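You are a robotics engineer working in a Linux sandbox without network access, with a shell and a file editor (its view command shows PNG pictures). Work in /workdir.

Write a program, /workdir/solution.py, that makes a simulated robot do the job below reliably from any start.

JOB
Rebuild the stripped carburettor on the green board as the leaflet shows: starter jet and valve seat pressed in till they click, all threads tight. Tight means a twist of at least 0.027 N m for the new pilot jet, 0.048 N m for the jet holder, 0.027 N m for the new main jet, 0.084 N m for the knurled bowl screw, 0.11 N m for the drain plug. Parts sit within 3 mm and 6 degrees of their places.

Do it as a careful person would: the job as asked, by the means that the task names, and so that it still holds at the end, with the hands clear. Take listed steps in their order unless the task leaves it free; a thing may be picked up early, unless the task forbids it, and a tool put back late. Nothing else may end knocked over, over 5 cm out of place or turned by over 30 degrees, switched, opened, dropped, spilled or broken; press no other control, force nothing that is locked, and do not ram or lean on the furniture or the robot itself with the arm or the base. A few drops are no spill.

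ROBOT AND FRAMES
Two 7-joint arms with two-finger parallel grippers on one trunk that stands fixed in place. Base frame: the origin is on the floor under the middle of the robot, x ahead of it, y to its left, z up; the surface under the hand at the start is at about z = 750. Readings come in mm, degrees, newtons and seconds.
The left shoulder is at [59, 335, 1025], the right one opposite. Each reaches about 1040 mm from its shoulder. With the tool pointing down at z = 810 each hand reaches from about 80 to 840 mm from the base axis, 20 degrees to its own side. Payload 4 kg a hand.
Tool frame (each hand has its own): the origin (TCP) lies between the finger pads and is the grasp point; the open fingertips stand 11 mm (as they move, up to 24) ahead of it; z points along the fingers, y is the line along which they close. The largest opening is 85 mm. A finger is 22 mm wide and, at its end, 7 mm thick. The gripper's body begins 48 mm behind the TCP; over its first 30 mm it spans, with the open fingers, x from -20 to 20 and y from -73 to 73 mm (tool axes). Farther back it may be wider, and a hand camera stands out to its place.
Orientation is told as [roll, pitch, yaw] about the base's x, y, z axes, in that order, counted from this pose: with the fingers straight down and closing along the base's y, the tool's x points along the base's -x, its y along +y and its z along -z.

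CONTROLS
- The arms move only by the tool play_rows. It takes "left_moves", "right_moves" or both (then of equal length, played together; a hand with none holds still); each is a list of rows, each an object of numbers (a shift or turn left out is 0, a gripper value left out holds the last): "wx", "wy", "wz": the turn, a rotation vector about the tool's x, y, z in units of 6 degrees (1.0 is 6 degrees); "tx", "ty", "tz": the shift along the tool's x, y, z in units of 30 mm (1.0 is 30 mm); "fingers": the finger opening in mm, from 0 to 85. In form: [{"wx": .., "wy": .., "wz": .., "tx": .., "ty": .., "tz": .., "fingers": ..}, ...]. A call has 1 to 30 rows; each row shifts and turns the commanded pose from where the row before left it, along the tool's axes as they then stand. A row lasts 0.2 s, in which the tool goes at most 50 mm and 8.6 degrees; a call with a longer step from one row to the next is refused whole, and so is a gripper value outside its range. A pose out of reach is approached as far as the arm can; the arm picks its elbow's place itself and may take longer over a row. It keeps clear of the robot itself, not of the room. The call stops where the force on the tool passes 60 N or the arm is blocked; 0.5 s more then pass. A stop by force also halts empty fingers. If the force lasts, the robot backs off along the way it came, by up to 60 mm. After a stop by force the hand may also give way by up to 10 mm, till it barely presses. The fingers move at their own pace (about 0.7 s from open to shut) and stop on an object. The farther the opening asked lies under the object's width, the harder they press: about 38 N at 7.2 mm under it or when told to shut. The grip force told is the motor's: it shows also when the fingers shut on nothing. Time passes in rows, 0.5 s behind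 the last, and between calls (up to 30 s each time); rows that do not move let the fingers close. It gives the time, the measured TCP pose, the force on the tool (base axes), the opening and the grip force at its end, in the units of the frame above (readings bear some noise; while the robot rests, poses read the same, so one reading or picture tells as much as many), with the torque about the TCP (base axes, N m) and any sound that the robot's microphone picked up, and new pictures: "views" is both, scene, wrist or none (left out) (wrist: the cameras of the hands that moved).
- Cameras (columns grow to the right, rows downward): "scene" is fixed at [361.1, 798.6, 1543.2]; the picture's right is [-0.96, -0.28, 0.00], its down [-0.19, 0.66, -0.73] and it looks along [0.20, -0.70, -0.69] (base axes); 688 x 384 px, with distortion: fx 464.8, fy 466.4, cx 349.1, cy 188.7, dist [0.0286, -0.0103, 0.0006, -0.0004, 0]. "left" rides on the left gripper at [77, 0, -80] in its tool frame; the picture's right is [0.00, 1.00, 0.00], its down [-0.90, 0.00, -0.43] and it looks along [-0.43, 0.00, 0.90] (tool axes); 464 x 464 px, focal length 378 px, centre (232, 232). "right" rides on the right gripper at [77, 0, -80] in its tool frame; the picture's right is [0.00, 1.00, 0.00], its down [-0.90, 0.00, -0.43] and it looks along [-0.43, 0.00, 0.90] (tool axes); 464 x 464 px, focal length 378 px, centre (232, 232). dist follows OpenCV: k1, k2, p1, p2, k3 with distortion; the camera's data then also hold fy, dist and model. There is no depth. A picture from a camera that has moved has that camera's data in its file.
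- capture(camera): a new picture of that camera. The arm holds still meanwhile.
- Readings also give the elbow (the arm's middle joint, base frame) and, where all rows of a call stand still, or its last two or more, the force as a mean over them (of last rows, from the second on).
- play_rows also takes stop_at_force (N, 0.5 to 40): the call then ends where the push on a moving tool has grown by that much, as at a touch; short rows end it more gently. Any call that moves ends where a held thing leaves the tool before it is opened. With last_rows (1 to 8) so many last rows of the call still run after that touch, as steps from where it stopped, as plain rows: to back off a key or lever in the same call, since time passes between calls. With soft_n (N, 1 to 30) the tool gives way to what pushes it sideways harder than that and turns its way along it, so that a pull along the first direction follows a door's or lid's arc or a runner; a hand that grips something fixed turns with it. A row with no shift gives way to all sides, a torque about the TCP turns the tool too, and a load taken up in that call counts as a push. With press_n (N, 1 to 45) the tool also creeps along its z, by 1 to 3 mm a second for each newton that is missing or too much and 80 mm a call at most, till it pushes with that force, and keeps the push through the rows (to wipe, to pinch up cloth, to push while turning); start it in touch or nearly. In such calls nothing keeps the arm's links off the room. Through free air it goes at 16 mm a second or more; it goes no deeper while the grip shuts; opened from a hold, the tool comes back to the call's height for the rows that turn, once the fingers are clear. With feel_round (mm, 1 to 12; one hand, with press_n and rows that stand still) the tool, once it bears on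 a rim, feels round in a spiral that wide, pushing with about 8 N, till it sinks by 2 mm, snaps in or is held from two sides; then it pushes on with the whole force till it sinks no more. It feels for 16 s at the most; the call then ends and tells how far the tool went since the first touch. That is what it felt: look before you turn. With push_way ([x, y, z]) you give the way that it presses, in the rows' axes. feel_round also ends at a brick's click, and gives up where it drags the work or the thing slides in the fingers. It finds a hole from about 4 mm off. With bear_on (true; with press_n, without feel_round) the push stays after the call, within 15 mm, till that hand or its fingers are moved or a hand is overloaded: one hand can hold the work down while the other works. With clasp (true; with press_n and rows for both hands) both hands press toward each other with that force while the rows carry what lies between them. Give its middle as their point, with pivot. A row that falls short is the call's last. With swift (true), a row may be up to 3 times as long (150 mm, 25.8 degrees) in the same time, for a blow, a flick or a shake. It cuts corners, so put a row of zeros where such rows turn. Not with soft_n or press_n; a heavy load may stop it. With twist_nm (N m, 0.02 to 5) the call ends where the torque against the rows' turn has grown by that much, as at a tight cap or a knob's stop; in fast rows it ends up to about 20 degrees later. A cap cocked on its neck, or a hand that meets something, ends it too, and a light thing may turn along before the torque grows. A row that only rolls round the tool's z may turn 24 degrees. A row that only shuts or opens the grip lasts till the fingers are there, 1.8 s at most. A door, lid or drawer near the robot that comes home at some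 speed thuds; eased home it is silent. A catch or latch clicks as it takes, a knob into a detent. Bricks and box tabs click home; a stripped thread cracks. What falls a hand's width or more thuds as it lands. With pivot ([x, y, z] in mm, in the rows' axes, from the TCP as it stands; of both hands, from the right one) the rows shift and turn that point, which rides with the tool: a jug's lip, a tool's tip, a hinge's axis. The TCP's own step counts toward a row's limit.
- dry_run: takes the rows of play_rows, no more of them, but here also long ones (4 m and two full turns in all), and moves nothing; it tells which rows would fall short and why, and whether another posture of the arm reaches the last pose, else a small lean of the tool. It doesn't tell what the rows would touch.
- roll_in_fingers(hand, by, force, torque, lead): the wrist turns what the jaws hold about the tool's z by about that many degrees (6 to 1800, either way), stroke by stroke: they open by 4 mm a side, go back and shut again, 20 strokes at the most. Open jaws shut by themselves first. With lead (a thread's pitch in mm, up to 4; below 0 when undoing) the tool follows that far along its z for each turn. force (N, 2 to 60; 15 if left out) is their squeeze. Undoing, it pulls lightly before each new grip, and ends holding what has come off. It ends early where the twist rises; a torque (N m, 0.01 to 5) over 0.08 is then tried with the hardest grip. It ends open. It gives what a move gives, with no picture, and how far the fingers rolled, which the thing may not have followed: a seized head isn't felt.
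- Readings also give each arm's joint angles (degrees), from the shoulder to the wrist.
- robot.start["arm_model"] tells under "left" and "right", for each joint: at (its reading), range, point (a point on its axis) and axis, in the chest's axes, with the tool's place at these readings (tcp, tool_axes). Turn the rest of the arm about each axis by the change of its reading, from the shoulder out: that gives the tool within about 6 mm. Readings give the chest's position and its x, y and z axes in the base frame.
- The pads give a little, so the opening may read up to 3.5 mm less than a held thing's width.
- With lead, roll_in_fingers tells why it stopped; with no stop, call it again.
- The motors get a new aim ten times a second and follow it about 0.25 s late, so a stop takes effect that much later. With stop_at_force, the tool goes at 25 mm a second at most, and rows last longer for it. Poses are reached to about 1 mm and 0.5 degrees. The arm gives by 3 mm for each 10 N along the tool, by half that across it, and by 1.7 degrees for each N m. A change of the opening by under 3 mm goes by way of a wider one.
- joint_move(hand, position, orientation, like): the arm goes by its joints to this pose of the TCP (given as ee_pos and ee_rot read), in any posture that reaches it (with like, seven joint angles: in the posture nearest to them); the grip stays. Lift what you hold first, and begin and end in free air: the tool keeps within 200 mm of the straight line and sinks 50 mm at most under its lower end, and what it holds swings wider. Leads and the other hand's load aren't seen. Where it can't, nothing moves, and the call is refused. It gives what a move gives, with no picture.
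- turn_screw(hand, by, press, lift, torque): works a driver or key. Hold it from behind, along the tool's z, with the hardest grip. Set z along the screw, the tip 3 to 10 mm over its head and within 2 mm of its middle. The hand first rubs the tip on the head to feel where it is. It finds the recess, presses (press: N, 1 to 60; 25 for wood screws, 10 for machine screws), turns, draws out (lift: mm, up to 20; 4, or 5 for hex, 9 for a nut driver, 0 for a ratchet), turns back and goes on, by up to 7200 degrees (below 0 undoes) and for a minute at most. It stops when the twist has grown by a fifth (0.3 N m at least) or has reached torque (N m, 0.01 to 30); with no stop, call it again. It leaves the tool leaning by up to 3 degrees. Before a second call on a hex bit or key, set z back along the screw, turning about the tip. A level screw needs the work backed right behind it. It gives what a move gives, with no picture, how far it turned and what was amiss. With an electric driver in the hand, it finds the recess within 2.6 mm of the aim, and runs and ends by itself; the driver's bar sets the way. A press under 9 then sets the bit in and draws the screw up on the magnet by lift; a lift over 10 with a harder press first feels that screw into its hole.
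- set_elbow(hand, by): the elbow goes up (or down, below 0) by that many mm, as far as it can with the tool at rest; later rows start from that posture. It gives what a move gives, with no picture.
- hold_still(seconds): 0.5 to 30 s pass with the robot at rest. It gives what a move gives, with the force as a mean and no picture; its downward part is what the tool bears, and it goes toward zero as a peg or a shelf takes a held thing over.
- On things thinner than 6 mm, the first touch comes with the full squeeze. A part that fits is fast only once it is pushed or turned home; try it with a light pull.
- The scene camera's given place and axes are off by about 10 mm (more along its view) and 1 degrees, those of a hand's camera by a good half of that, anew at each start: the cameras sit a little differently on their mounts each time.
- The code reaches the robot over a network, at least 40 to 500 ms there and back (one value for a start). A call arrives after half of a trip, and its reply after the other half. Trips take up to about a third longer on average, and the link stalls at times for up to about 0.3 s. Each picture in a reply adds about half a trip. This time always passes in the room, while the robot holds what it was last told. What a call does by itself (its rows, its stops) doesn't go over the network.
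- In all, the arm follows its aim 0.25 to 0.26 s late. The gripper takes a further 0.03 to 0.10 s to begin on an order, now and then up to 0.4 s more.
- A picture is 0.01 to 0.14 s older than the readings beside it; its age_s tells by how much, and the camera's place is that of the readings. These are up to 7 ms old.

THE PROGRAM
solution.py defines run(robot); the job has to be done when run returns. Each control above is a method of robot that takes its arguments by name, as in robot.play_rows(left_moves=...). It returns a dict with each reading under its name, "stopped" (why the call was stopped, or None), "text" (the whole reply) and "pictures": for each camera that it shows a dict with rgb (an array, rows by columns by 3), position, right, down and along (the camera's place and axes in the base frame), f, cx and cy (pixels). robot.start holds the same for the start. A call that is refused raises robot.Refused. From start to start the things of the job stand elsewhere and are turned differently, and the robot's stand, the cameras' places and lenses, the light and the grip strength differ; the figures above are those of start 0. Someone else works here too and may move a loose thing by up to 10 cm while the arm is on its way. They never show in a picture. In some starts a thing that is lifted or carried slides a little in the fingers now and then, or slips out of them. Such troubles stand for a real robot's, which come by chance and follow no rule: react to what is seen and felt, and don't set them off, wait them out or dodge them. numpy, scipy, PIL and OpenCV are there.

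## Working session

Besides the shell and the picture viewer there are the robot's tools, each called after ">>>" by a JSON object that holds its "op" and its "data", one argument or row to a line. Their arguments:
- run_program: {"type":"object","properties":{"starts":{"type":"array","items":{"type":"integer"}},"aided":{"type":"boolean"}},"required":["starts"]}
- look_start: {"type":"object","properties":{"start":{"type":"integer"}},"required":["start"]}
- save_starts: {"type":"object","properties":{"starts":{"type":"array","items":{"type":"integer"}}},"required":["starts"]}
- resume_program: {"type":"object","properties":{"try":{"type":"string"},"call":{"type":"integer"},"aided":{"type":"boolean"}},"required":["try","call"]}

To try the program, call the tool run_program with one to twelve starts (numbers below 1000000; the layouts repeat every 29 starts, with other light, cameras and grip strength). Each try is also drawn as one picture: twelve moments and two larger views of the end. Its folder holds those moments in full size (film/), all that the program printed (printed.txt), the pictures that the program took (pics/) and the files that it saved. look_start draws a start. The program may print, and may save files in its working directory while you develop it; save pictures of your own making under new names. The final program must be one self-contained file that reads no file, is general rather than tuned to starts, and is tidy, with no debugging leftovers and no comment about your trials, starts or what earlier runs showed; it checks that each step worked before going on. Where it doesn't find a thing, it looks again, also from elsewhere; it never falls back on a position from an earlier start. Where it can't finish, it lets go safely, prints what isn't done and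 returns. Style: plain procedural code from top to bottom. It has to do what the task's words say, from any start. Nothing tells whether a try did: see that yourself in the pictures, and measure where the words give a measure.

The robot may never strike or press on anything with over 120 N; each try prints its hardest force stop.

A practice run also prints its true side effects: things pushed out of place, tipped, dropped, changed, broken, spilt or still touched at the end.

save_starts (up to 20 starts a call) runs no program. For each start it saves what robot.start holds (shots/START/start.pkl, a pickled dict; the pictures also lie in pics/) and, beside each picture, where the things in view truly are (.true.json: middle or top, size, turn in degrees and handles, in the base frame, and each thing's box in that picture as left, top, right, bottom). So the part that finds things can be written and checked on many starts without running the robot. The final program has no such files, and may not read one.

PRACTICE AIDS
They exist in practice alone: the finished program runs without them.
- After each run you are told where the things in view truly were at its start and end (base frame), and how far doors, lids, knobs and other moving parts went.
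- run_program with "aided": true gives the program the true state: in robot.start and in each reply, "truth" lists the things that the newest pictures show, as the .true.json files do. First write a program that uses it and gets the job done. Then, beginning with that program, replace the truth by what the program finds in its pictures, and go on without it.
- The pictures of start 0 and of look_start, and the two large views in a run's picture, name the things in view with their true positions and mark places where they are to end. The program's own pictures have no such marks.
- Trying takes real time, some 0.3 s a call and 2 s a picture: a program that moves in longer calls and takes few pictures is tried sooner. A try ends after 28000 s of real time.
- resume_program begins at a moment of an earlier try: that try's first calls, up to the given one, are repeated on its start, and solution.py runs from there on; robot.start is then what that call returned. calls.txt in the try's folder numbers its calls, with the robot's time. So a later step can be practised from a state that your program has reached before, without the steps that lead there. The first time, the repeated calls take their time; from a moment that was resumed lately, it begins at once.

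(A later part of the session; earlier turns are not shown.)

```bash
cd /workdir; ls; wc -l src/*; cat mk; cat lg; cat src/10_base.py
```

```text
lg
mk
pics
runs
shots
solution.py
src
start0
tools
v
   236 src/10_base.py
   153 src/20_shapes.py
   101 src/25_models.py
   195 src/30_vision.py
    37 src/40_world.py
   252 src/50_search.py
   178 src/60_travel.py
   204 src/70_plan.py
   321 src/80_handle.py
    89 src/dev_collect.py
    79 src/dev_log.py
    38 src/dev_survey.py
   212 src/dev_util.py
    72 src/dev_x.py
  2167 total
#!/bin/sh
cd /workdir && cat src/[0-9]*.py $(for f in "$@"; do echo src/$f.py; done) > solution.py && python3 -c "import solution"
#!/bin/sh
d=$(ls -d /workdir/runs/*_start$1 | tail -1)
echo "== $d"; cut -c1-${W:-260} $d/log.txt | sed 's/  */ /g; s/\[ /[/g; s/ \]/]/g; s/array//g'
"""Rebuild the stripped carburettor as its leaflet shows. Lengths are in mm, angles in degrees."""
from functools import cache
from itertools import product

import cv2
import numpy as np
from scipy import ndimage
from scipy.spatial import ConvexHull
from scipy.spatial.transform import Rotation

HANDS = ("left", "right")
SIDE = {"left": 1.0, "right": -1.0}
X, Y, Z = np.eye(3)
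TOOL_DOWN = np.diag([-1.0, 1.0, -1.0])
CAMERA_PLACE = np.array([77.0, 0.0, -80.0])
CAMERA_AXES = np.array([[0, 1, 0], [-0.9026, 0, -0.4305], [-0.4305, 0, 0.9026]]).T
UPPER_ARM, FOREARM, WRIST_TO_TCP = 420.0, 315.0, 309.5
ARM_REACH = 724.0
BENCH_Z = 750.0
BOARD_Z = 762.0
SAFE_Z = 938.0

state = {}


class Trouble(Exception):
    """A step did not work."""


# ---------------------------------------------------------------- geometry

def unit(v):
    return np.asarray(v, float) / np.linalg.norm(v)


def turn(vector):
    """The rotation matrix for a rotation vector in degrees."""
    return Rotation.from_rotvec(np.asarray(vector, float), degrees=True).as_matrix()


def turn_of(matrix):
    return Rotation.from_matrix(matrix).as_rotvec(degrees=True)


def align(a, b):
    """The least rotation that takes direction a to direction b."""
    axis = np.cross(a, b)
    size = np.linalg.norm(axis)
    if size < 1e-9:
        return np.eye(3) if np.dot(a, b) > 0 else turn(180 * unit(np.cross(a, [0.6, 0.8, 0.1])))
    return turn(axis / size * np.degrees(np.arctan2(size, np.dot(a, b))))


def angle_between(a, b):
    return float(np.degrees(np.arccos(np.clip(np.dot(unit(a), unit(b)), -1, 1))))


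def heading(v):
    return float(np.degrees(np.arctan2(v[1], v[0])))


def wrap(angle, period=360.0):
    return (angle + period / 2) % period - period / 2


def frame(position=(0, 0, 0), rotation=np.eye(3)):
    pose = np.eye(4)
    pose[:3, :3], pose[:3, 3] = rotation, position
    return pose


def shifted(pose, shift):
    return frame(pose[:3, 3] + shift, pose[:3, :3])


def turned(pose, vector, point):
    """The pose after a turn about this point."""
    rotation = turn(vector)
    return frame(point + rotation @ (pose[:3, 3] - point), rotation @ pose[:3, :3])


def apply(pose, points):
    return np.asarray(points, float) @ pose[:3, :3].T + pose[:3, 3]


def inverse(pose):
    return frame(-pose[:3, :3].T @ pose[:3, 3], pose[:3, :3].T)


def pointing_down(yaw, lean=0.0):
    """Tool axes at this yaw, leaning about the closing axis (above 0 lifts the camera)."""
    return turn(yaw * Z) @ turn(lean * Y) @ TOOL_DOWN


def yaw_of(pose):
    return heading(pose[:3, 1]) - 90


def fingertip(opening):
    """How far the fingertips stand ahead of the TCP."""
    return float(np.sqrt(57.15 ** 2 - (opening / 2 - 5.5) ** 2) - 32.7)


# ---------------------------------------------------------------- arms

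def call(name, **arguments):
    try:
        reply = getattr(state["robot"], name)(**arguments)
    except state["robot"].Refused as refusal:
        raise Trouble(f"{name} was refused: {refusal}") from refusal
    if "left_ee_pos" in reply:
        state["now"] = reply
    state["heard"] += str(reply.get("heard", ""))
    return reply


def tool(hand):
    now = state["now"]
    axes = Rotation.from_euler("xyz", now[hand + "_ee_rot"], degrees=True).as_matrix() @ TOOL_DOWN
    return frame(now[hand + "_ee_pos"], axes)


def opening(hand):
    return state["now"][hand + "_gripper_width"]


def from_shoulder(hand, pose):
    return apply(pose, -WRIST_TO_TCP * Z) - state["shoulder"][hand]


def stretch(hand, pose):
    return float(np.linalg.norm(from_shoulder(hand, pose)))


def nearest_hand(point):
    return min(HANDS, key=lambda hand: np.linalg.norm(point - state["shoulder"][hand]))


def wrist_turn(hand, pose):
    """The tool's yaw within the wrist's range, 0 to 360: at both ends the camera faces the shoulder."""
    return (yaw_of(pose) - heading(from_shoulder(hand, pose))) % 360


def present_wrist_turn(hand):
    by_joint = 180 - SIDE[hand] * state["now"][hand + "_joint angles"][6]
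    return by_joint + wrap(wrist_turn(hand, tool(hand)) - by_joint)


def wrist_bend(hand, pose):
    """With the elbow up: the angle from the forearm to the tool, and how far that bend is out of the arm's plane."""
    way, span = unit(from_shoulder(hand, pose)), stretch(hand, pose)
    along = (UPPER_ARM ** 2 - FOREARM ** 2 + span ** 2) / (2 * span)
    forearm = (span - along) * way - np.sqrt(max(UPPER_ARM ** 2 - along ** 2, 0)) * unit(Z - way[2] * way)
    return angle_between(forearm, pose[:3, 2]), angle_between(np.cross(forearm, pose[:3, 2]), np.cross(Z, way))


def reachable(hand, pose, spare=0.0):
    if not 290 <= stretch(hand, pose) <= ARM_REACH - spare or abs(wrist_turn(hand, pose) - 180) > 168:
        return False
    bend, twist = wrist_bend(hand, pose)
    return pose[2, 2] < -0.99 or (18 < bend < 108 and twist < 100)


def leaned(hand, pose, point=None):
    """The pose, leaned outward about the point (or the TCP) as far as the arm needs to reach it."""
    point = pose[:3, 3] if point is None else point
    axis = unit(np.cross(point - state["shoulder"][hand], Z))
    for lean in range(46):
        result = turned(pose, lean * axis, point)
        if stretch(hand, result) <= ARM_REACH - 2:
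            break
    return result


def row(shift=(0, 0, 0), rotation=(0, 0, 0), fingers=None):
    values = np.r_[np.asarray(shift) / 30, np.asarray(rotation) / 6]
    result = dict(zip(("tx", "ty", "tz", "wx", "wy", "wz"), map(float, values)))
    if fingers is not None:
        result["fingers"] = float(np.clip(fingers, 0, 85))
    return result


def way_through(hand, poses, step):
    """Poses a row apart along straight lines; the tool turns the way that the wrist's range allows."""
    way, wrist = [tool(hand)], present_wrist_turn(hand)
    for end in poses:
        start = way[-1]
        spin = wrap(yaw_of(end) - yaw_of(start))
        wrist += spin - wrap(heading(from_shoulder(hand, end)) - heading(from_shoulder(hand, start)))
        if abs(spin) >= 5:
            spin, wrist = spin + wrist_turn(hand, end) - wrist, wrist_turn(hand, end)
        lean = turn_of(start[:3, :3].T @ turn(-spin * Z) @ end[:3, :3])
        shift = end[:3, 3] - start[:3, 3]
        count = int(max(np.linalg.norm(shift) / step, (abs(spin) + np.linalg.norm(lean)) / 8.2)) + 1
        way += [frame(start[:3, 3] + s * shift, turn(s * spin * Z) @ start[:3, :3] @ turn(s * lean))
                for s in np.linspace(0, 1, count + 1)[1:]]
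    return way


def play(hand, rows, **options):
    """Play the rows. Returns whether they ended at a touch or twist that the options ask for."""
    for first in range(0, len(rows), 30):
        stopped = call("play_rows", **{hand + "_moves": rows[first:first + 30]}, **options)["stopped"]
        if stopped and not options:
            raise Trouble(stopped)
        if stopped:
            return True
    return False


def move(hand, *poses, step=45.0, fingers=None, first=()):
    way = way_through(hand, poses, step)
    steps = [inverse(a) @ b for a, b in zip(way, way[1:])]
    play(hand, [*first] + [row(s[:3, 3], turn_of(s[:3, :3]), fingers) for s in steps])


def settle(hand, goal, tolerance=0.5):
    """Correct the tool's pose till it is at the goal."""
    for _ in range(4):
        miss = inverse(goal) @ tool(hand)
        if np.linalg.norm(miss[:3, 3]) < tolerance and np.linalg.norm(turn_of(miss[:3, :3])) < tolerance:
            return
        move(hand, goal)
    if np.linalg.norm(tool(hand)[:3, 3] - goal[:3, 3]) > tolerance + 2:
        raise Trouble("the arm does not reach its goal")


def set_fingers(hand, gap):
    play(hand, [row(fingers=gap), row()])


def begin(robot):
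    chest = np.array(robot.start["chest position"])
    state.update(robot=robot, now=robot.start, heard="", busy=None, held=None, body=None, fitted={}, guesses=[], empty=[],
                 calibration={}, offsets={hand: [] for hand in HANDS}, mount={hand: np.zeros(6) for hand in HANDS},
                 shoulder={hand: chest + [59.0, 335.0 * SIDE[hand], 0.0] for hand in HANDS})
```

```bash
cd /workdir; cat src/20_shapes.py src/25_models.py
```

```text
# ---------------------------------------------------------------- shapes
# A shape is a set of convex solids, with points along every edge that a picture can show.

def ring(diameter, x=0.0, y=0.0, sides=24):
    a = np.arange(sides) * 2 * np.pi / sides
    return np.c_[x + diameter / 2 * np.cos(a), y + diameter / 2 * np.sin(a)]


def hexagon(across_flats):
    return ring(across_flats / np.cos(np.pi / 6), sides=6)


def rectangle(x0, x1, y0, y1, radius=0.0):
    corners = [(x1 - radius, y1 - radius), (x0 + radius, y1 - radius),
               (x0 + radius, y0 + radius), (x1 - radius, y0 + radius)]
    if not radius:
        return np.array(corners, float)
    return np.array([(x + radius * np.cos(a), y + radius * np.sin(a)) for i, (x, y) in enumerate(corners)
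                     for a in (i + np.linspace(0, 1, 4)) * np.pi / 2])


def convex(planes, corners):
    middle = (corners.min(0) + corners.max(0)) / 2
    return {"planes": planes, "corners": corners, "ball": np.r_[middle, np.linalg.norm(corners - middle, axis=1).max()]}


def edge(a, b, normal_1, normal_2, sharp, spacing):
    """Rows of: point, tangent, the normals of both faces, sharpness, length stood for."""
    length = np.linalg.norm(b - a)
    count = int(np.ceil(length / spacing))
    points = a + (np.arange(count)[:, None] + 0.5) / count * (b - a)
    return np.c_[points, np.tile(np.r_[(b - a) / length, normal_1, normal_2, sharp, length / count], (count, 1))]


def mark(outline, z, normal=Z, spacing=2.0):
    """A closed line on a flat face, such as the mouth of a hole."""
    corners = np.c_[outline, np.full(len(outline), z)]
    lines = [edge(a, b, normal, normal, 1, spacing) for a, b in zip(corners, np.roll(corners, -1, 0))]
    return {"edges": np.vstack(lines), "solids": []}


def prism(outline, z0, z1, spacing=1.5, sharp=True):
    low = np.c_[outline, np.full(len(outline), z0)]
    ahead, rise = np.roll(low, -1, 0), (z1 - z0) * Z
    normals = np.array([unit(np.cross(b - a, Z)) for a, b in zip(low, ahead)])
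    lines = []
    for a, b, normal, before in zip(low, ahead, normals, np.roll(normals, 1, 0)):
        lines += [edge(a, b, normal, -Z, sharp, spacing), edge(a + rise, b + rise, normal, Z, sharp, spacing),
                  edge(a, a + rise, normal, before, sharp and normal @ before < 0.4, spacing)]
    planes = np.vstack([np.c_[normals, (normals * low).sum(1)], [0, 0, 1, z1], [0, 0, -1, -z0]])
    return {"edges": np.vstack(lines), "solids": [convex(planes, np.vstack([low, low + rise]))]}


def box(x0, x1, y0, y1, z0, z1, spacing=3.0):
    return prism(rectangle(x0, x1, min(y0, y1), max(y0, y1)), z0, z1, spacing)


def rounded_box(x0, x1, y0, y1, z0, z1, radius):
    """A box with rounded edges, of which pictures show only the outline."""
    low, high = np.array([x0, min(y0, y1), z0]) + radius, np.array([x1, max(y0, y1), z1]) - radius
    eighth = [unit(v) for v in ((1, 0, 0), (0, 1, 0), (0, 0, 1), (1, 1, 0), (1, 0, 1), (0, 1, 1), (1, 1, 1))]
    corners = np.array([np.where(np.array(signs) > 0, high, low) + radius * v * signs
                        for signs in product((-1, 1), repeat=3) for v in eighth])
    hull = ConvexHull(corners)
    normals = hull.equations[:, :3]
    lines = [edge(*corners[np.delete(face, k)], normals[i], normals[j], 0, 2.0)
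             for i, face in enumerate(hull.simplices) for k, j in enumerate(hull.neighbors[i])
             if i < j and normals[i] @ normals[j] < 0.9999]
    planes = np.unique(np.round(hull.equations * [1, 1, 1, -1], 5), axis=0)
    return {"edges": np.vstack(lines), "solids": [convex(planes, corners)]}


def joined(*shapes):
    return {"edges": np.vstack([s["edges"] for s in shapes]), "solids": [b for s in shapes for b in s["solids"]]}


def unlined(shape):
    """The shape as something that only hides and obstructs."""
    return {"edges": shape["edges"][:0], "solids": shape["solids"]}


def solids_at(shape, pose):
    solids = []
    for solid in shape["solids"]:
        normals = solid["planes"][:, :3] @ pose[:3, :3].T
        planes = np.c_[normals, solid["planes"][:, 3] + normals @ pose[:3, 3]]
        solids.append(convex(planes, apply(pose, solid["corners"])))
    return solids


def placed(shape, pose):
    edges = shape["edges"].copy()
    edges[:, :3] = apply(pose, edges[:, :3])
    edges[:, 3:12] = (edges[:, 3:12].reshape(-1, 3) @ pose[:3, :3].T).reshape(-1, 9)
    return {"edges": edges, "solids": solids_at(shape, pose)}


def near_line(solids, start, end, distance):
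    """Those solids that may come within this distance of the line."""
    balls, way = np.array([solid["ball"] for solid in solids]).reshape(-1, 4), end - start
    along = np.clip((balls[:, :3] - start) @ way / (way @ way + 1e-9), 0, 1)
    apart = np.linalg.norm(balls[:, :3] - start - along[:, None] * way, axis=1) - balls[:, 3]
    return [solids[i] for i in np.nonzero(apart < distance)[0]]


def hidden(points, eye, solids, margin=-0.2):
    """Which points have a solid between themselves and the eye."""
    result = np.zeros(len(points), bool)
    if not len(points) or not solids:
        return result
    middle = points.mean(0)
    for solid in near_line(solids, middle, eye, np.linalg.norm(points - middle, axis=1).max() + abs(margin)):
        normals, offsets = solid["planes"][:, :3], solid["planes"][:, 3:] + margin
        outside = normals @ points.T - offsets
        rate = (normals @ eye)[:, None] - offsets - outside + 1e-9
        crossing = -outside / rate
        result |= np.where(rate < 0, crossing, 0).max(0).clip(0) < np.where(rate > 0, crossing, 1).min(0).clip(None, 1)
    return result


def finger_blocks(gap):
    """The fingers and their links in the tool frame, at this opening: x, y and z ranges."""
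    tip, half = fingertip(gap), gap / 2
    return [block for s in (-1, 1) for block in (
        (-11, 11, s * half, s * (half + 7), tip - 38, tip - 2.8),
        (-8.5, 8.5, s * half, s * (half + 7), tip - 4, tip),
        (-8, 8, s * half, s * (half + 13), tip - 40, tip - 11),
        (-19.5, 19.5, s * half, s * (half + 16), -50, tip - 38),
        (-14, 14, s * half, s * (half * 0.75 + 42), -50, tip - 44))]


def block_solid(x0, x1, y0, y1, z0, z1):
    low, high = np.array([x0, min(y0, y1), z0], float), np.array([x1, max(y0, y1), z1], float)
    corners = np.array([[x, y, z] for x in (x0, x1) for y in (y0, y1) for z in (z0, z1)], float)
    return convex(np.r_[np.c_[np.eye(3), high], np.c_[-np.eye(3), -low]], corners)


def blocks(*ranges):
    """Boxes that only hide and obstruct."""
    return {"edges": np.zeros((0, 14)), "solids": [block_solid(*r) for r in ranges]}


Z_TO_X = frame(rotation=turn(90 * Y))
FINGER_STRIP = placed(mark(rectangle(0, 34.35, -2.63, 2.63), 0.0, spacing=1.0), Z_TO_X)


def turned_part(*sections, bore=0.0):
    """A part made of (outline, top) sections stacked from its foot, with a hole in its top."""
    tops = [0.0] + [top for _, top in sections]
    pieces = [prism(outline, z0, z1, 0.8) for (outline, z1), z0 in zip(sections, tops)]
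    return joined(*pieces, *([mark(ring(bore), tops[-1], spacing=0.8)] if bore else []))


# ---------------------------------------------------------------- the carburettor and its parts
# The body's frame lies under its stand, x toward the intake. A part's frame lies at its foot.

DECK = 103.2
BARREL_Z = 76.5


def boss(x, y, diameter, bottom, top, bore):
    return joined(prism(ring(diameter, x, y), bottom, top), mark(ring(bore, x, y), top, spacing=1.5))


def tube(diameter, x0, x1):
    return placed(prism(ring(diameter), x0, x1, 3.0), shifted(Z_TO_X, BARREL_Z * Z))


STAND = box(-60, 60, -55, 55, 0, 11.5, 6)
BODY = joined(
    boss(5, 0, 15, DECK, DECK + 16, 7.4), boss(-15, 0, 14, DECK, DECK + 10, 8.8),
    boss(22, 0, 9, DECK, DECK + 8, 5), boss(-22, -19, 9, DECK, DECK + 8, 5),
    *[boss(s * 46.3, 0, 10.2, 95, DECK + 1.7, 5) for s in (-1, 1)],
    *[box(-8, 26, s * 14.2, s * 17.9, DECK, DECK + 5) for s in (-1, 1)],
    *[box(-34.5, -25.5, s * 7.5, s * 10.5, DECK, 129) for s in (-1, 1)],
    mark(rectangle(-34.6, 34.6, -23.6, 23.6, 4), DECK + 5, spacing=3),
    prism(rectangle(-42.1, 42.1, -31, 31, 9), DECK - 6, DECK, 3.0),
    tube(33.3, 53.3, 67.3), tube(40.4, 50.3, 53.3), tube(44.7, -54.2, -40), STAND,
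    unlined(tube(34, -40, 50)), unlined(prism(ring(46), 10, 70)))

SHAPES = {
    "starter jet": turned_part((ring(4), 6.5), (ring(6), 21), bore=2.3),
    "pilot jet": turned_part((ring(4.4), 6), (ring(7.2), 15.4)),
    "valve seat": turned_part((ring(8.6), 4.5), (ring(11), 14), bore=5.5),
    "jet holder": turned_part((ring(5.8), 7), (hexagon(10), 19), bore=4.5),
    "main jet": turned_part((ring(3.9), 4.5), (hexagon(8), 12), bore=2),
    "float needle": turned_part((ring(3.5), 3), (ring(4.9), 14), (ring(2.4), 16)),
    "jet baffle": turned_part((ring(17.4), 13), bore=12.5),
    "drain plug": turned_part((ring(9), 6.5), (ring(16.5), 8), (hexagon(13.7), 18)),
    **dict.fromkeys(("first screw", "second screw"), turned_part((ring(4), 48), (ring(12.7), 59))),
    "copper washer": turned_part((ring(17), 2), bore=10.8),
    "twin float": joined(
        *[rounded_box(-11, 30.7, s * 10, s * 22.5, 0, 21.2, 4) for s in (-1, 1)],
        box(-15.85, -7.7, -16.2, 16.2, 21.6, 22.4, 1.0), box(-30.5, -15.85, -6.6, 6.6, 21.6, 22.4, 1.0),
        placed(prism(ring(2.8, sides=12), -12.1, 12.1, 1.0, False), frame((-28.9, 0, 23.4), turn(90 * X)))),
    "gasket": joined(
        mark(rectangle(-41, 41, -29.75, 29.75, 8), 2), mark(rectangle(-37, 37, -26, 26, 4), 2),
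        blocks(*[(-37, 37, s * 26, s * 29.75, 0, 2) for s in (-1, 1)], (37, 41, -26, 26, 0, 2), (-41, -37, -26, 26, 0, 2))),
    "float bowl": joined(
        prism(rectangle(-40.2, 40.2, -29.2, 29.2, 7.75), 0, 36.3, 3), boss(0, 0, 23.1, 39, 46.4, 19.4),
        mark(rectangle(-37.65, 37.65, -26.65, 26.65, 6), 39, spacing=3), blocks((-36, 36, -25, 25, 36, 39)),
        *[boss(s * 46.5, 0, 10, 0, 38, 5.5) for s in (-1, 1)]),
    "intake collar": joined(prism(ring(49.5, sides=36), -7, 7), mark(ring(37, sides=36), 7),
                            mark(ring(37, sides=36), -7, -Z)),
}

# The board's frame lies in the middle of its top, x away from the robot.
SLAB = box(-125, 125, -300, 300, -12, 0, 6)
RACKS = joined(
    box(-70.3, -49.7, 101, 263.5, 0, 7, 4), box(10, 30.2, 191.2, 263.5, 0, 6, 4), box(75.2, 95.2, -281, -208.2, 0, 48, 4),
    box(3, 27, -281.8, -254, 0, 8, 4), box(2, 28, -226, -218, 0, 9, 4),
    blocks((-55, -47, -261, -228, 0, 4), (-93, -85, -261, -228, 0, 4), (38, 93, -104, -98.5, 0, 9), (38, 93, -181.5, -175.5, 0, 9)))
BOARD = joined(SLAB, RACKS)
SURROUNDINGS = joined(
    blocks((-174, 600, -1200, 1200, -60, -12), (142, 600, -420, 160, -12, 35), (55, 400, -1000, -425, -12, 150)),
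    unlined(placed(prism(np.array([(140, -12), (340, -12), (340, 262)]), -590, -150, 500), frame(rotation=turn(90 * X)))))
LYING = turn(-90 * Y)
RACKED = {
    "gasket": frame((65, -140, 9), turn(90 * Z)), "copper washer": frame((15, -222, 9)),
    "first screw": frame((85, -222, 2)), "second screw": frame((85, -267, 2)),
    "intake collar": frame((-69, -245, 25), turn(90 * Z) @ LYING)}
RACK_SPREAD = [2, 2, 0.3, 0.5, 0.5, 3]
SYMMETRY = {"jet holder": 60, "main jet": 60, "drain plug": 60, "twin float": 360, "float bowl": 180, "gasket": 180}
LARGE = ("float bowl", "twin float")
BRASS = ("starter jet", "pilot jet", "valve seat", "jet holder", "main jet")
# How a loose part stands out in the survey: at which heights, how wide, how far off its middle, among how many spots.
SIGHTING = {"float bowl": ((34, 40, 46), 18, 12, 14), "twin float": ((8, 14, 20), 40, 30, 14),
            **dict.fromkeys(("jet baffle", "drain plug"), ((8, 13, 18), 22, 8, 35)),
            **dict.fromkeys(BRASS, ((4, 8, 12), 10, 5, 30)),
            "float needle": ((4, 8, 12), 10, 4, 100)}

SCREWS = ("first screw", "second screw")
COLLAR = "intake collar"
# In the leaflet's order. The part's axis in the body's frame, then the height of its foot over the deck:
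# when it is home, where it first meets something, and how far the fingers take it.
PLACES = {
    "starter jet": ((-22, -19), 1.8, 8, 2), "pilot jet": ((22, 0), 2.8, 8, 7), "valve seat": ((-15, 0), 5.3, 10, 5.5),
    "jet holder": ((5, 0), 8.3, 16, 13), "main jet": ((5, 0), 22.9, 28, 27.5), "float needle": ((-15, 0), 10.1, 19.3, 12.8),
    "jet baffle": ((5, 0), 16.2, 35, 16.2), "twin float": ((-1.1, 0), 5.9, 27, 5.9), "gasket": ((0, 0), 0, 35, 3),
    "float bowl": ((0, 0), 2.5, 36, 2.5), "first screw": ((46.4, 0), -5.1, 40.5, 29), "second screw": ((-46.4, 0), -5.1, 40.5, 29),
    "copper washer": ((0, 0), 47.5, 51.5, 51), "drain plug": ((0, 0), 42.8, 49.5, 47), COLLAR: ((0, 0), 60.9, 74.3, 60.9)}
# The width between the fingers, the fingertips' place in the part's frame, and how far the fingers keep to one side.
GRIPS = {
    "starter jet": (6, 12 * Z, 6), "pilot jet": (7.2, 8.5 * Z, 6), "valve seat": (11, 7 * Z, 3.3),
    "jet holder": (10, 12 * Z, 0), "main jet": (8, 6.3 * Z, 0), "float needle": (4.9, 6.5 * Z, 2.2),
    "jet baffle": (17.4, 4 * Z, 0), "twin float": (45, 8 * X + 8 * Z, 0), "gasket": (59.5, -3 * Z, 0),
    "float bowl": (58.4, 20 * Z, 0), **dict.fromkeys(SCREWS, (12.7, 50 * Z, 0)), "copper washer": (17, -2.5 * Z, 0),
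    "drain plug": (13.7, 10.5 * Z, 0), COLLAR: (49.5, 0 * Z, 0)}
PRESSED = ("starter jet", "valve seat")
# The pitch, the degrees from the first thread to the seat, and the twist to tighten with.
THREADS = {"pilot jet": (0.7, 2450, 0.05), "jet holder": (0.75, 2160, 0.09), "main jet": (0.7, 2170, 0.075),
           **dict.fromkeys(SCREWS, (0.7, 2235, 0.115)), "drain plug": (1.0, 1800, 0.16)}
```

```bash
cd /workdir; cat src/80_handle.py
```

```text
# ---------------------------------------------------------------- taking and putting

def advance(hand, way, distance, force=5.0):
    """Go this far along the way, the last of it slowly. Returns whether something was touched."""
    local, quick = tool(hand)[:3, :3].T @ way, int(max(distance - 8, 0) // 3)
    slow = int((distance - 3 * quick) // 1.2) + 1
    return play(hand, [row(3 * local)] * quick + [row((distance - 3 * quick) / slow * local)] * slow, stop_at_force=force)


def rise(hand, height):
    move(hand, leaned(hand, shifted(tool(hand), height * Z)))


def has_hold(hand, name):
    return max(GRIPS[name][0] - 5, 1.5) < opening(hand) < open_width(name) - 3


def see_grip(view, slack):
    """Find how the held part sits in the fingers; it may have slid by about the slack."""
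    name, grip = state["held"]["name"], state["held"]["grip"]
    if not has_hold(view["hand"], name):
        raise Trouble("it has slipped out of the fingers")
    local = dict(view, nominal=inverse(view["tool"]) @ view["nominal"], mount=None,
                 gripper=solids_at(blocks(*finger_blocks(view["gap"])), np.eye(4)))
    pose, match = fit_pose([local], SHAPES[name], grip, [1, 0.5, slack, 0.5, 2, 0.5], (4, 3, 2, 1.5))
    if match > 0.25:
        straight = size_of(name) < 20 and angle_between(pose[:3, 2], grip[:3, 2]) < 4
        state["held"]["grip"] = frame(pose[:3, 3], grip[:3, :3]) if straight else pose


def take(way):
    hand, name, goal = way["hand"], way["name"], way["pick"]
    above, origin = shifted(goal, 25 * Z), goal @ way["grip"]
    travel(hand, above, open_width(name))
    settle(hand, above, 0.7)
    if not advance(hand, -Z, 24, 7):
        settle(hand, goal, 0.6)
    elif tool(hand)[2, 3] > goal[2, 3] + 2.5:
        raise Trouble("the fingers met something on their way down")
    set_fingers(hand, 0)
    forget(name, origin)
    if not has_hold(hand, name):
        state["empty"].append(centre(name, origin))
        raise Trouble("the fingers did not get it")
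    miss = (inverse(tool(hand)) @ goal)[:3, 3] * [1, 0, 1]
    state["held"] = {"name": name, "grip": shifted(way["grip"], miss), "origin": origin}
    move(hand, shifted(goal, lift_of(name)))
    see_grip(look(hand), 0.3 if abs(origin[2, 2]) > 0.99 else 1.0)


def release(hand):
    name = state["held"]["name"]
    state["held"] = None
    set_fingers(hand, open_width(name) - 1.5)
    rise(hand, 25)


def put_down(hand, target):
    name, goal = state["held"]["name"], target @ inverse(state["held"]["grip"])
    above = leaned(hand, shifted(goal, lift_of(name)))
    travel(hand, above)
    settle(hand, above, 0.7)
    advance(hand, -Z, lift_of(name)[2] + 4)
    pose = tool(hand) @ state["held"]["grip"]
    release(hand)
    state["guesses"].append({"name": name, "pose": pose, "merit": 1.0, "known": RACK_SPREAD if name in RACKED else None})


def let_go():
    """Put back what the hand holds, or open its fingers, and take it up."""
    hand = state["busy"]
    if hand:
        call("hold_still", seconds=1.0)
        if state["held"] and has_hold(hand, state["held"]["name"]):
            put_down(hand, state["held"]["origin"])
        state["held"] = None
        if state["now"][hand + "_grip_force"] > 2:
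            set_fingers(hand, opening(hand) + 7)
        move(hand, raised(hand, tool(hand)))


def look_at_body():
    refit_body(look_closely(apply(state["body"], [[0, 0, DECK + 20]]), [], 200))


def carry_body(way):
    """Take the body by its flange and carry it along the way, just over the board."""
    options = []
    for hand, hold in product(HANDS, spins(frame((DECK - 12 + fingertip(62)) * Z, TOOL_DOWN), 180)):
        poses = [pose @ hold for pose in (state["body"], *way)]
        turns = np.array([wrist_turn(hand, pose) for pose in poses])
        if abs(turns - 180).max() < 166 and abs(np.diff(turns)).max() < 90:
            options.append((max(stretch(hand, pose) for pose in poses), hand, [leaned(hand, pose) for pose in poses]))
    if not options:
        raise Trouble("the wrist cannot turn the body that far")
    _, hand, poses = min(options, key=lambda option: option[0])
    travel(hand, leaned(hand, shifted(poses[0], 40 * Z)), 85)
    move(hand, shifted(poses[0], 15 * Z))
    if advance(hand, -Z, 15, 7):
        raise Trouble("the fingers met something beside the body's flange")
    settle(hand, poses[0], 1.0)
    set_fingers(hand, 0)
    if not 56 < opening(hand) < 66:
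        raise Trouble("the fingers did not get the body's flange")
    move(hand, *[shifted(pose, 8 * Z) for pose in poses], poses[-1], step=12)
    set_fingers(hand, 80)
    rise(hand, 45)
    state["body"] = way[-1]
    look_at_body()


def relay(name, reserved=()):
    way = plan_relay(name, find(name), reserved)
    if way is None:
        raise Trouble(f"there is no way to get at the {name}")
    take(way)
    put_down(way["hand"], way["target"])


def make_room():
    """Bring the body to where the hands can work on it and get at the parts around it."""
    for _ in range(5):
        if workable(state["body"]) and not crowded(state["body"]):
            return
        way, blockers = plan_body_move()
        if way is None:
            return
        for name in blockers:
            relay(name, way)
        if not blockers:
            carry_body(way)


def fetch(name):
    """Take the part so that it can be fitted, by way of other spots if it stands badly for that."""
    for _ in range(4):
        pose = find(name)
        way = plan_fitting(name, pose) or plan_relay(name, pose)
        if way is None:
            raise Trouble("there is no way to get at it")
        take(way)
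        if way["target"][2, 3] > BOARD_Z + 60:
            return way
        put_down(way["hand"], way["target"])
    raise Trouble("it could not be stood up")


# ---------------------------------------------------------------- fitting

def foot_of(name, pose):
    """How high the part's foot is over the deck, or the collar's middle along the intake."""
    local = inverse(state["body"]) @ pose
    return local[0, 3] if name == COLLAR else local[2, 3] - DECK


def insert(way):
    """Bring the held part over its place, correct by what the camera shows, and feel it in."""
    hand, name = way["hand"], way["name"]
    _, _, mouth, held = PLACES[name]
    spin = frame(rotation=(inverse(state["body"] @ home(name)) @ way["target"])[:3, :3])

    def goal(foot, aside=(0, 0)):
        return state["body"] @ home(name, foot) @ frame((*aside, 0)) @ spin @ inverse(state["held"]["grip"])

    travel(hand, leaned(hand, goal(mouth + 20)))
    for aside in ((0, 0), (0, 0), (0.9, 0), (-0.9, 0), (0, 0.9), (0, -0.9)):
        view = look(hand)
        see_grip(view, 0.3)
        refit_body([view], solids_at(SHAPES[name], view["tool"] @ state["held"]["grip"]))
        move(hand, goal(mouth + 3, aside))
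        settle(hand, goal(mouth + 3, aside), 0.4)
        state["heard"] = ""
        advance(hand, -way_out(name, state["body"]), mouth + 3 - held + 2, 12 if name == COLLAR else 5)
        if foot_of(name, tool(hand) @ state["held"]["grip"]) < max(held + 2.2, (held + mouth) / 2 * (name in PRESSED) + 0.8):
            return
        move(hand, goal(mouth + 6, aside), step=10)
    raise Trouble("it does not go in")


def press_home(hand):
    for force in (14, 20, 28):
        play(hand, [row()] * 8, press_n=force)
        if "snap" in state["heard"]:
            return release(hand)
    raise Trouble("it does not click")


def stroke(hand, name, sweep, pivot, twist):
    """Shut the fingers and turn the part, following its thread. Returns the degrees turned and whether the twist rose."""
    count, before = int(np.ceil(sweep / (8 if pivot else 23.5))), present_wrist_turn(hand)
    rows = [row(THREADS[name][0] * sweep / 360 / count * Z, sweep / count * Z)] * count
    options = {key: value for key, value in (("pivot", pivot), ("twist_nm", twist)) if value}
    stopped = play(hand, [row(fingers=0)] + rows, **options)
    return before - present_wrist_turn(hand), stopped


def turning_pose(hand, name, foot):
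    """The tool's pose for turning the part: midway through a short stroke, or at the start of a long one."""
    axis, offset = state["body"] @ home(name, foot), GRIPS[name][2]
    poses = [spun @ upright_hold(name, 0, side) for spun, side in zip(spins(axis, 180), (offset, -offset))] if offset else [
        spun @ upright_hold(name, 0, 0) for spun in spins(axis, 5)]
    return min(poses, key=lambda pose: abs(wrist_turn(hand, pose) - (180 if offset else 340)))


def screw_home(hand, name):
    """Turn the part stroke by stroke, till the twist stops two strokes in a row early."""
    (_, final, _, held), (pitch, degrees, twist), offset = PLACES[name], THREADS[name], GRIPS[name][2]
    total, early, gap = 0.0, 0, open_width(name) - 1
    if state["held"]:
        pivot, state["held"] = [*map(float, state["held"]["grip"][:2, 3]), 0.0], None
        total, _ = stroke(hand, name, min(24 if offset else 230, present_wrist_turn(hand) - 12), pivot, None)
    else:
        hand = min(HANDS, key=lambda other: stretch(other, turning_pose(other, name, final)) > ARM_REACH - 4 or 0.5 * (other != hand))
        travel(hand, leaned(hand, shifted(turning_pose(hand, name, final), 25 * Z)), gap)
        move(hand, turning_pose(hand, name, final + 5))
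    while early < 2 and total < degrees + 900:
        foot = final + max(pitch * (degrees - total) / 360 - 0.7, 0.4)
        pose, axis = turning_pose(hand, name, foot), (state["body"] @ home(name))[:3, 3]
        if offset:
            move(hand, pose, turned(pose, 33 * Z, axis), first=[row(fingers=gap)])
            settle(hand, turned(pose, 33 * Z, axis), 0.8)
            pivot = [*map(float, apply(inverse(pose), axis)[:2]), 0.0]
            done, stopped = stroke(hand, name, 66, pivot, twist if total > 0.8 * degrees else None)
        else:
            back = 60 * max((345 - present_wrist_turn(hand)) // 60, 0)
            lean = turn_of(tool(hand)[:3, :3].T @ pointing_down(yaw_of(tool(hand))))
            count = int(np.ceil(back / 23.5))
            play(hand, [row(fingers=gap), row(apply(inverse(tool(hand)), pose[:3, 3]), lean)]
                 + [row(rotation=-back / max(count, 1) * Z)] * count)
            done, stopped = stroke(hand, name, min(300, present_wrist_turn(hand) - 12), None, twist)
        total, early = total + done, (early + 1) * (stopped and done < 50) or int(stopped)
    set_fingers(hand, gap)
    rise(hand, 25)


def see_fitted(name):
    """Look at the part's place. Returns the merit of the best fit there and that pose."""
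    final, large = PLACES[name][1], size_of(name) > 24 and name not in SCREWS
    top = apply(state["body"] @ home(name), corners_of(name)[:, 2].max() * Z)
    hiding = [] if large else fixtures()
    state["fitted"][name] = home(name)
    try:
        views = look_closely(top[None], hiding, 200 if large else 165)
    finally:
        del state["fitted"][name]
    refit_body(views, solids_at(SHAPES[name], state["body"] @ home(name)))
    spread = [1.5, 1.5, 1.5, 3, 3, 3] if large else [0.5, 0.5, 1.5, 1, 1, 15]
    tries = [spun for higher in (0, 2.5, 5) for spun in spins(state["body"] @ home(name, final + higher), 20)
             [:3 if SYMMETRY.get(name) == 60 else 1]]
    return max((refine(views, name, pose, spread, solids_at(assembly(), state["body"])) for pose in tries), key=lambda fit: fit[0])


def fit_part(name):
    """Fit the part and check it. Returns whether it is home."""
    in_thread = False
    for _ in range(4):
        try:
            if not in_thread:
                insert(fetch(name))
                in_thread = name in THREADS
                if name in PRESSED:
                    press_home(state["busy"])
                elif name in SCREWS or name not in THREADS:
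                    release(state["busy"])
            if in_thread:
                screw_home(state["busy"], name)
            merit, pose = see_fitted(name)
            miss = inverse(state["body"] @ home(name)) @ pose
            if merit > 0.2 and np.linalg.norm(miss[:3, 3]) < 2.5 and angle_between(miss[:3, 2], Z) < 5:
                level = frame(miss[:3, 3] * [1, 1, 0], turn(yaw_of(miss) * Z))
                state["fitted"][name] = home(name) @ level
                return True
            in_thread = in_thread and merit > 0.2
            if merit > 0.2 and not in_thread:
                state["guesses"].append({"name": name, "pose": pose, "merit": 1.0, "known": [1, 1, 1, 3, 3, 3]})
            print(f"The {name} is not home yet.")
        except Trouble as trouble:
            print(f"Trouble with the {name}: {trouble}.")
            recover()
    return False


def recover():
    let_go()
    try:
        look_at_body()
    except Trouble:
        find_body()
    make_room()


def run(robot):
    begin(robot)
    try:
        state["board"] = board_from_colour([make_view(robot.start["pictures"][hand], hand, tool(hand), opening(hand))
                                            for hand in HANDS])
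        park("right")
        state["busy"] = "left"
        views = find_body()
        state["guesses"] = [{"name": name, "pose": state["board"] @ pose, "merit": 1.0, "known": RACK_SPREAD}
                            for name, pose in RACKED.items()]
        search(views, [name for name in SIGHTING if name not in RACKED], fixtures() + loose_solids())
        try:
            make_room()
        except Trouble as trouble:
            print(f"Trouble while making room: {trouble}.")
            recover()
        for name in PLACES:
            if not fit_part(name):
                break
    except Trouble as trouble:
        print(f"Giving up: {trouble}.")
    try:
        let_go()
        if state["busy"]:
            park(state["busy"])
    except Trouble as trouble:
        print(f"The hand could not be taken aside: {trouble}.")
    print("Not fitted: " + ", ".join(unfitted()) + "." if unfitted() else "The carburettor is rebuilt.")
```

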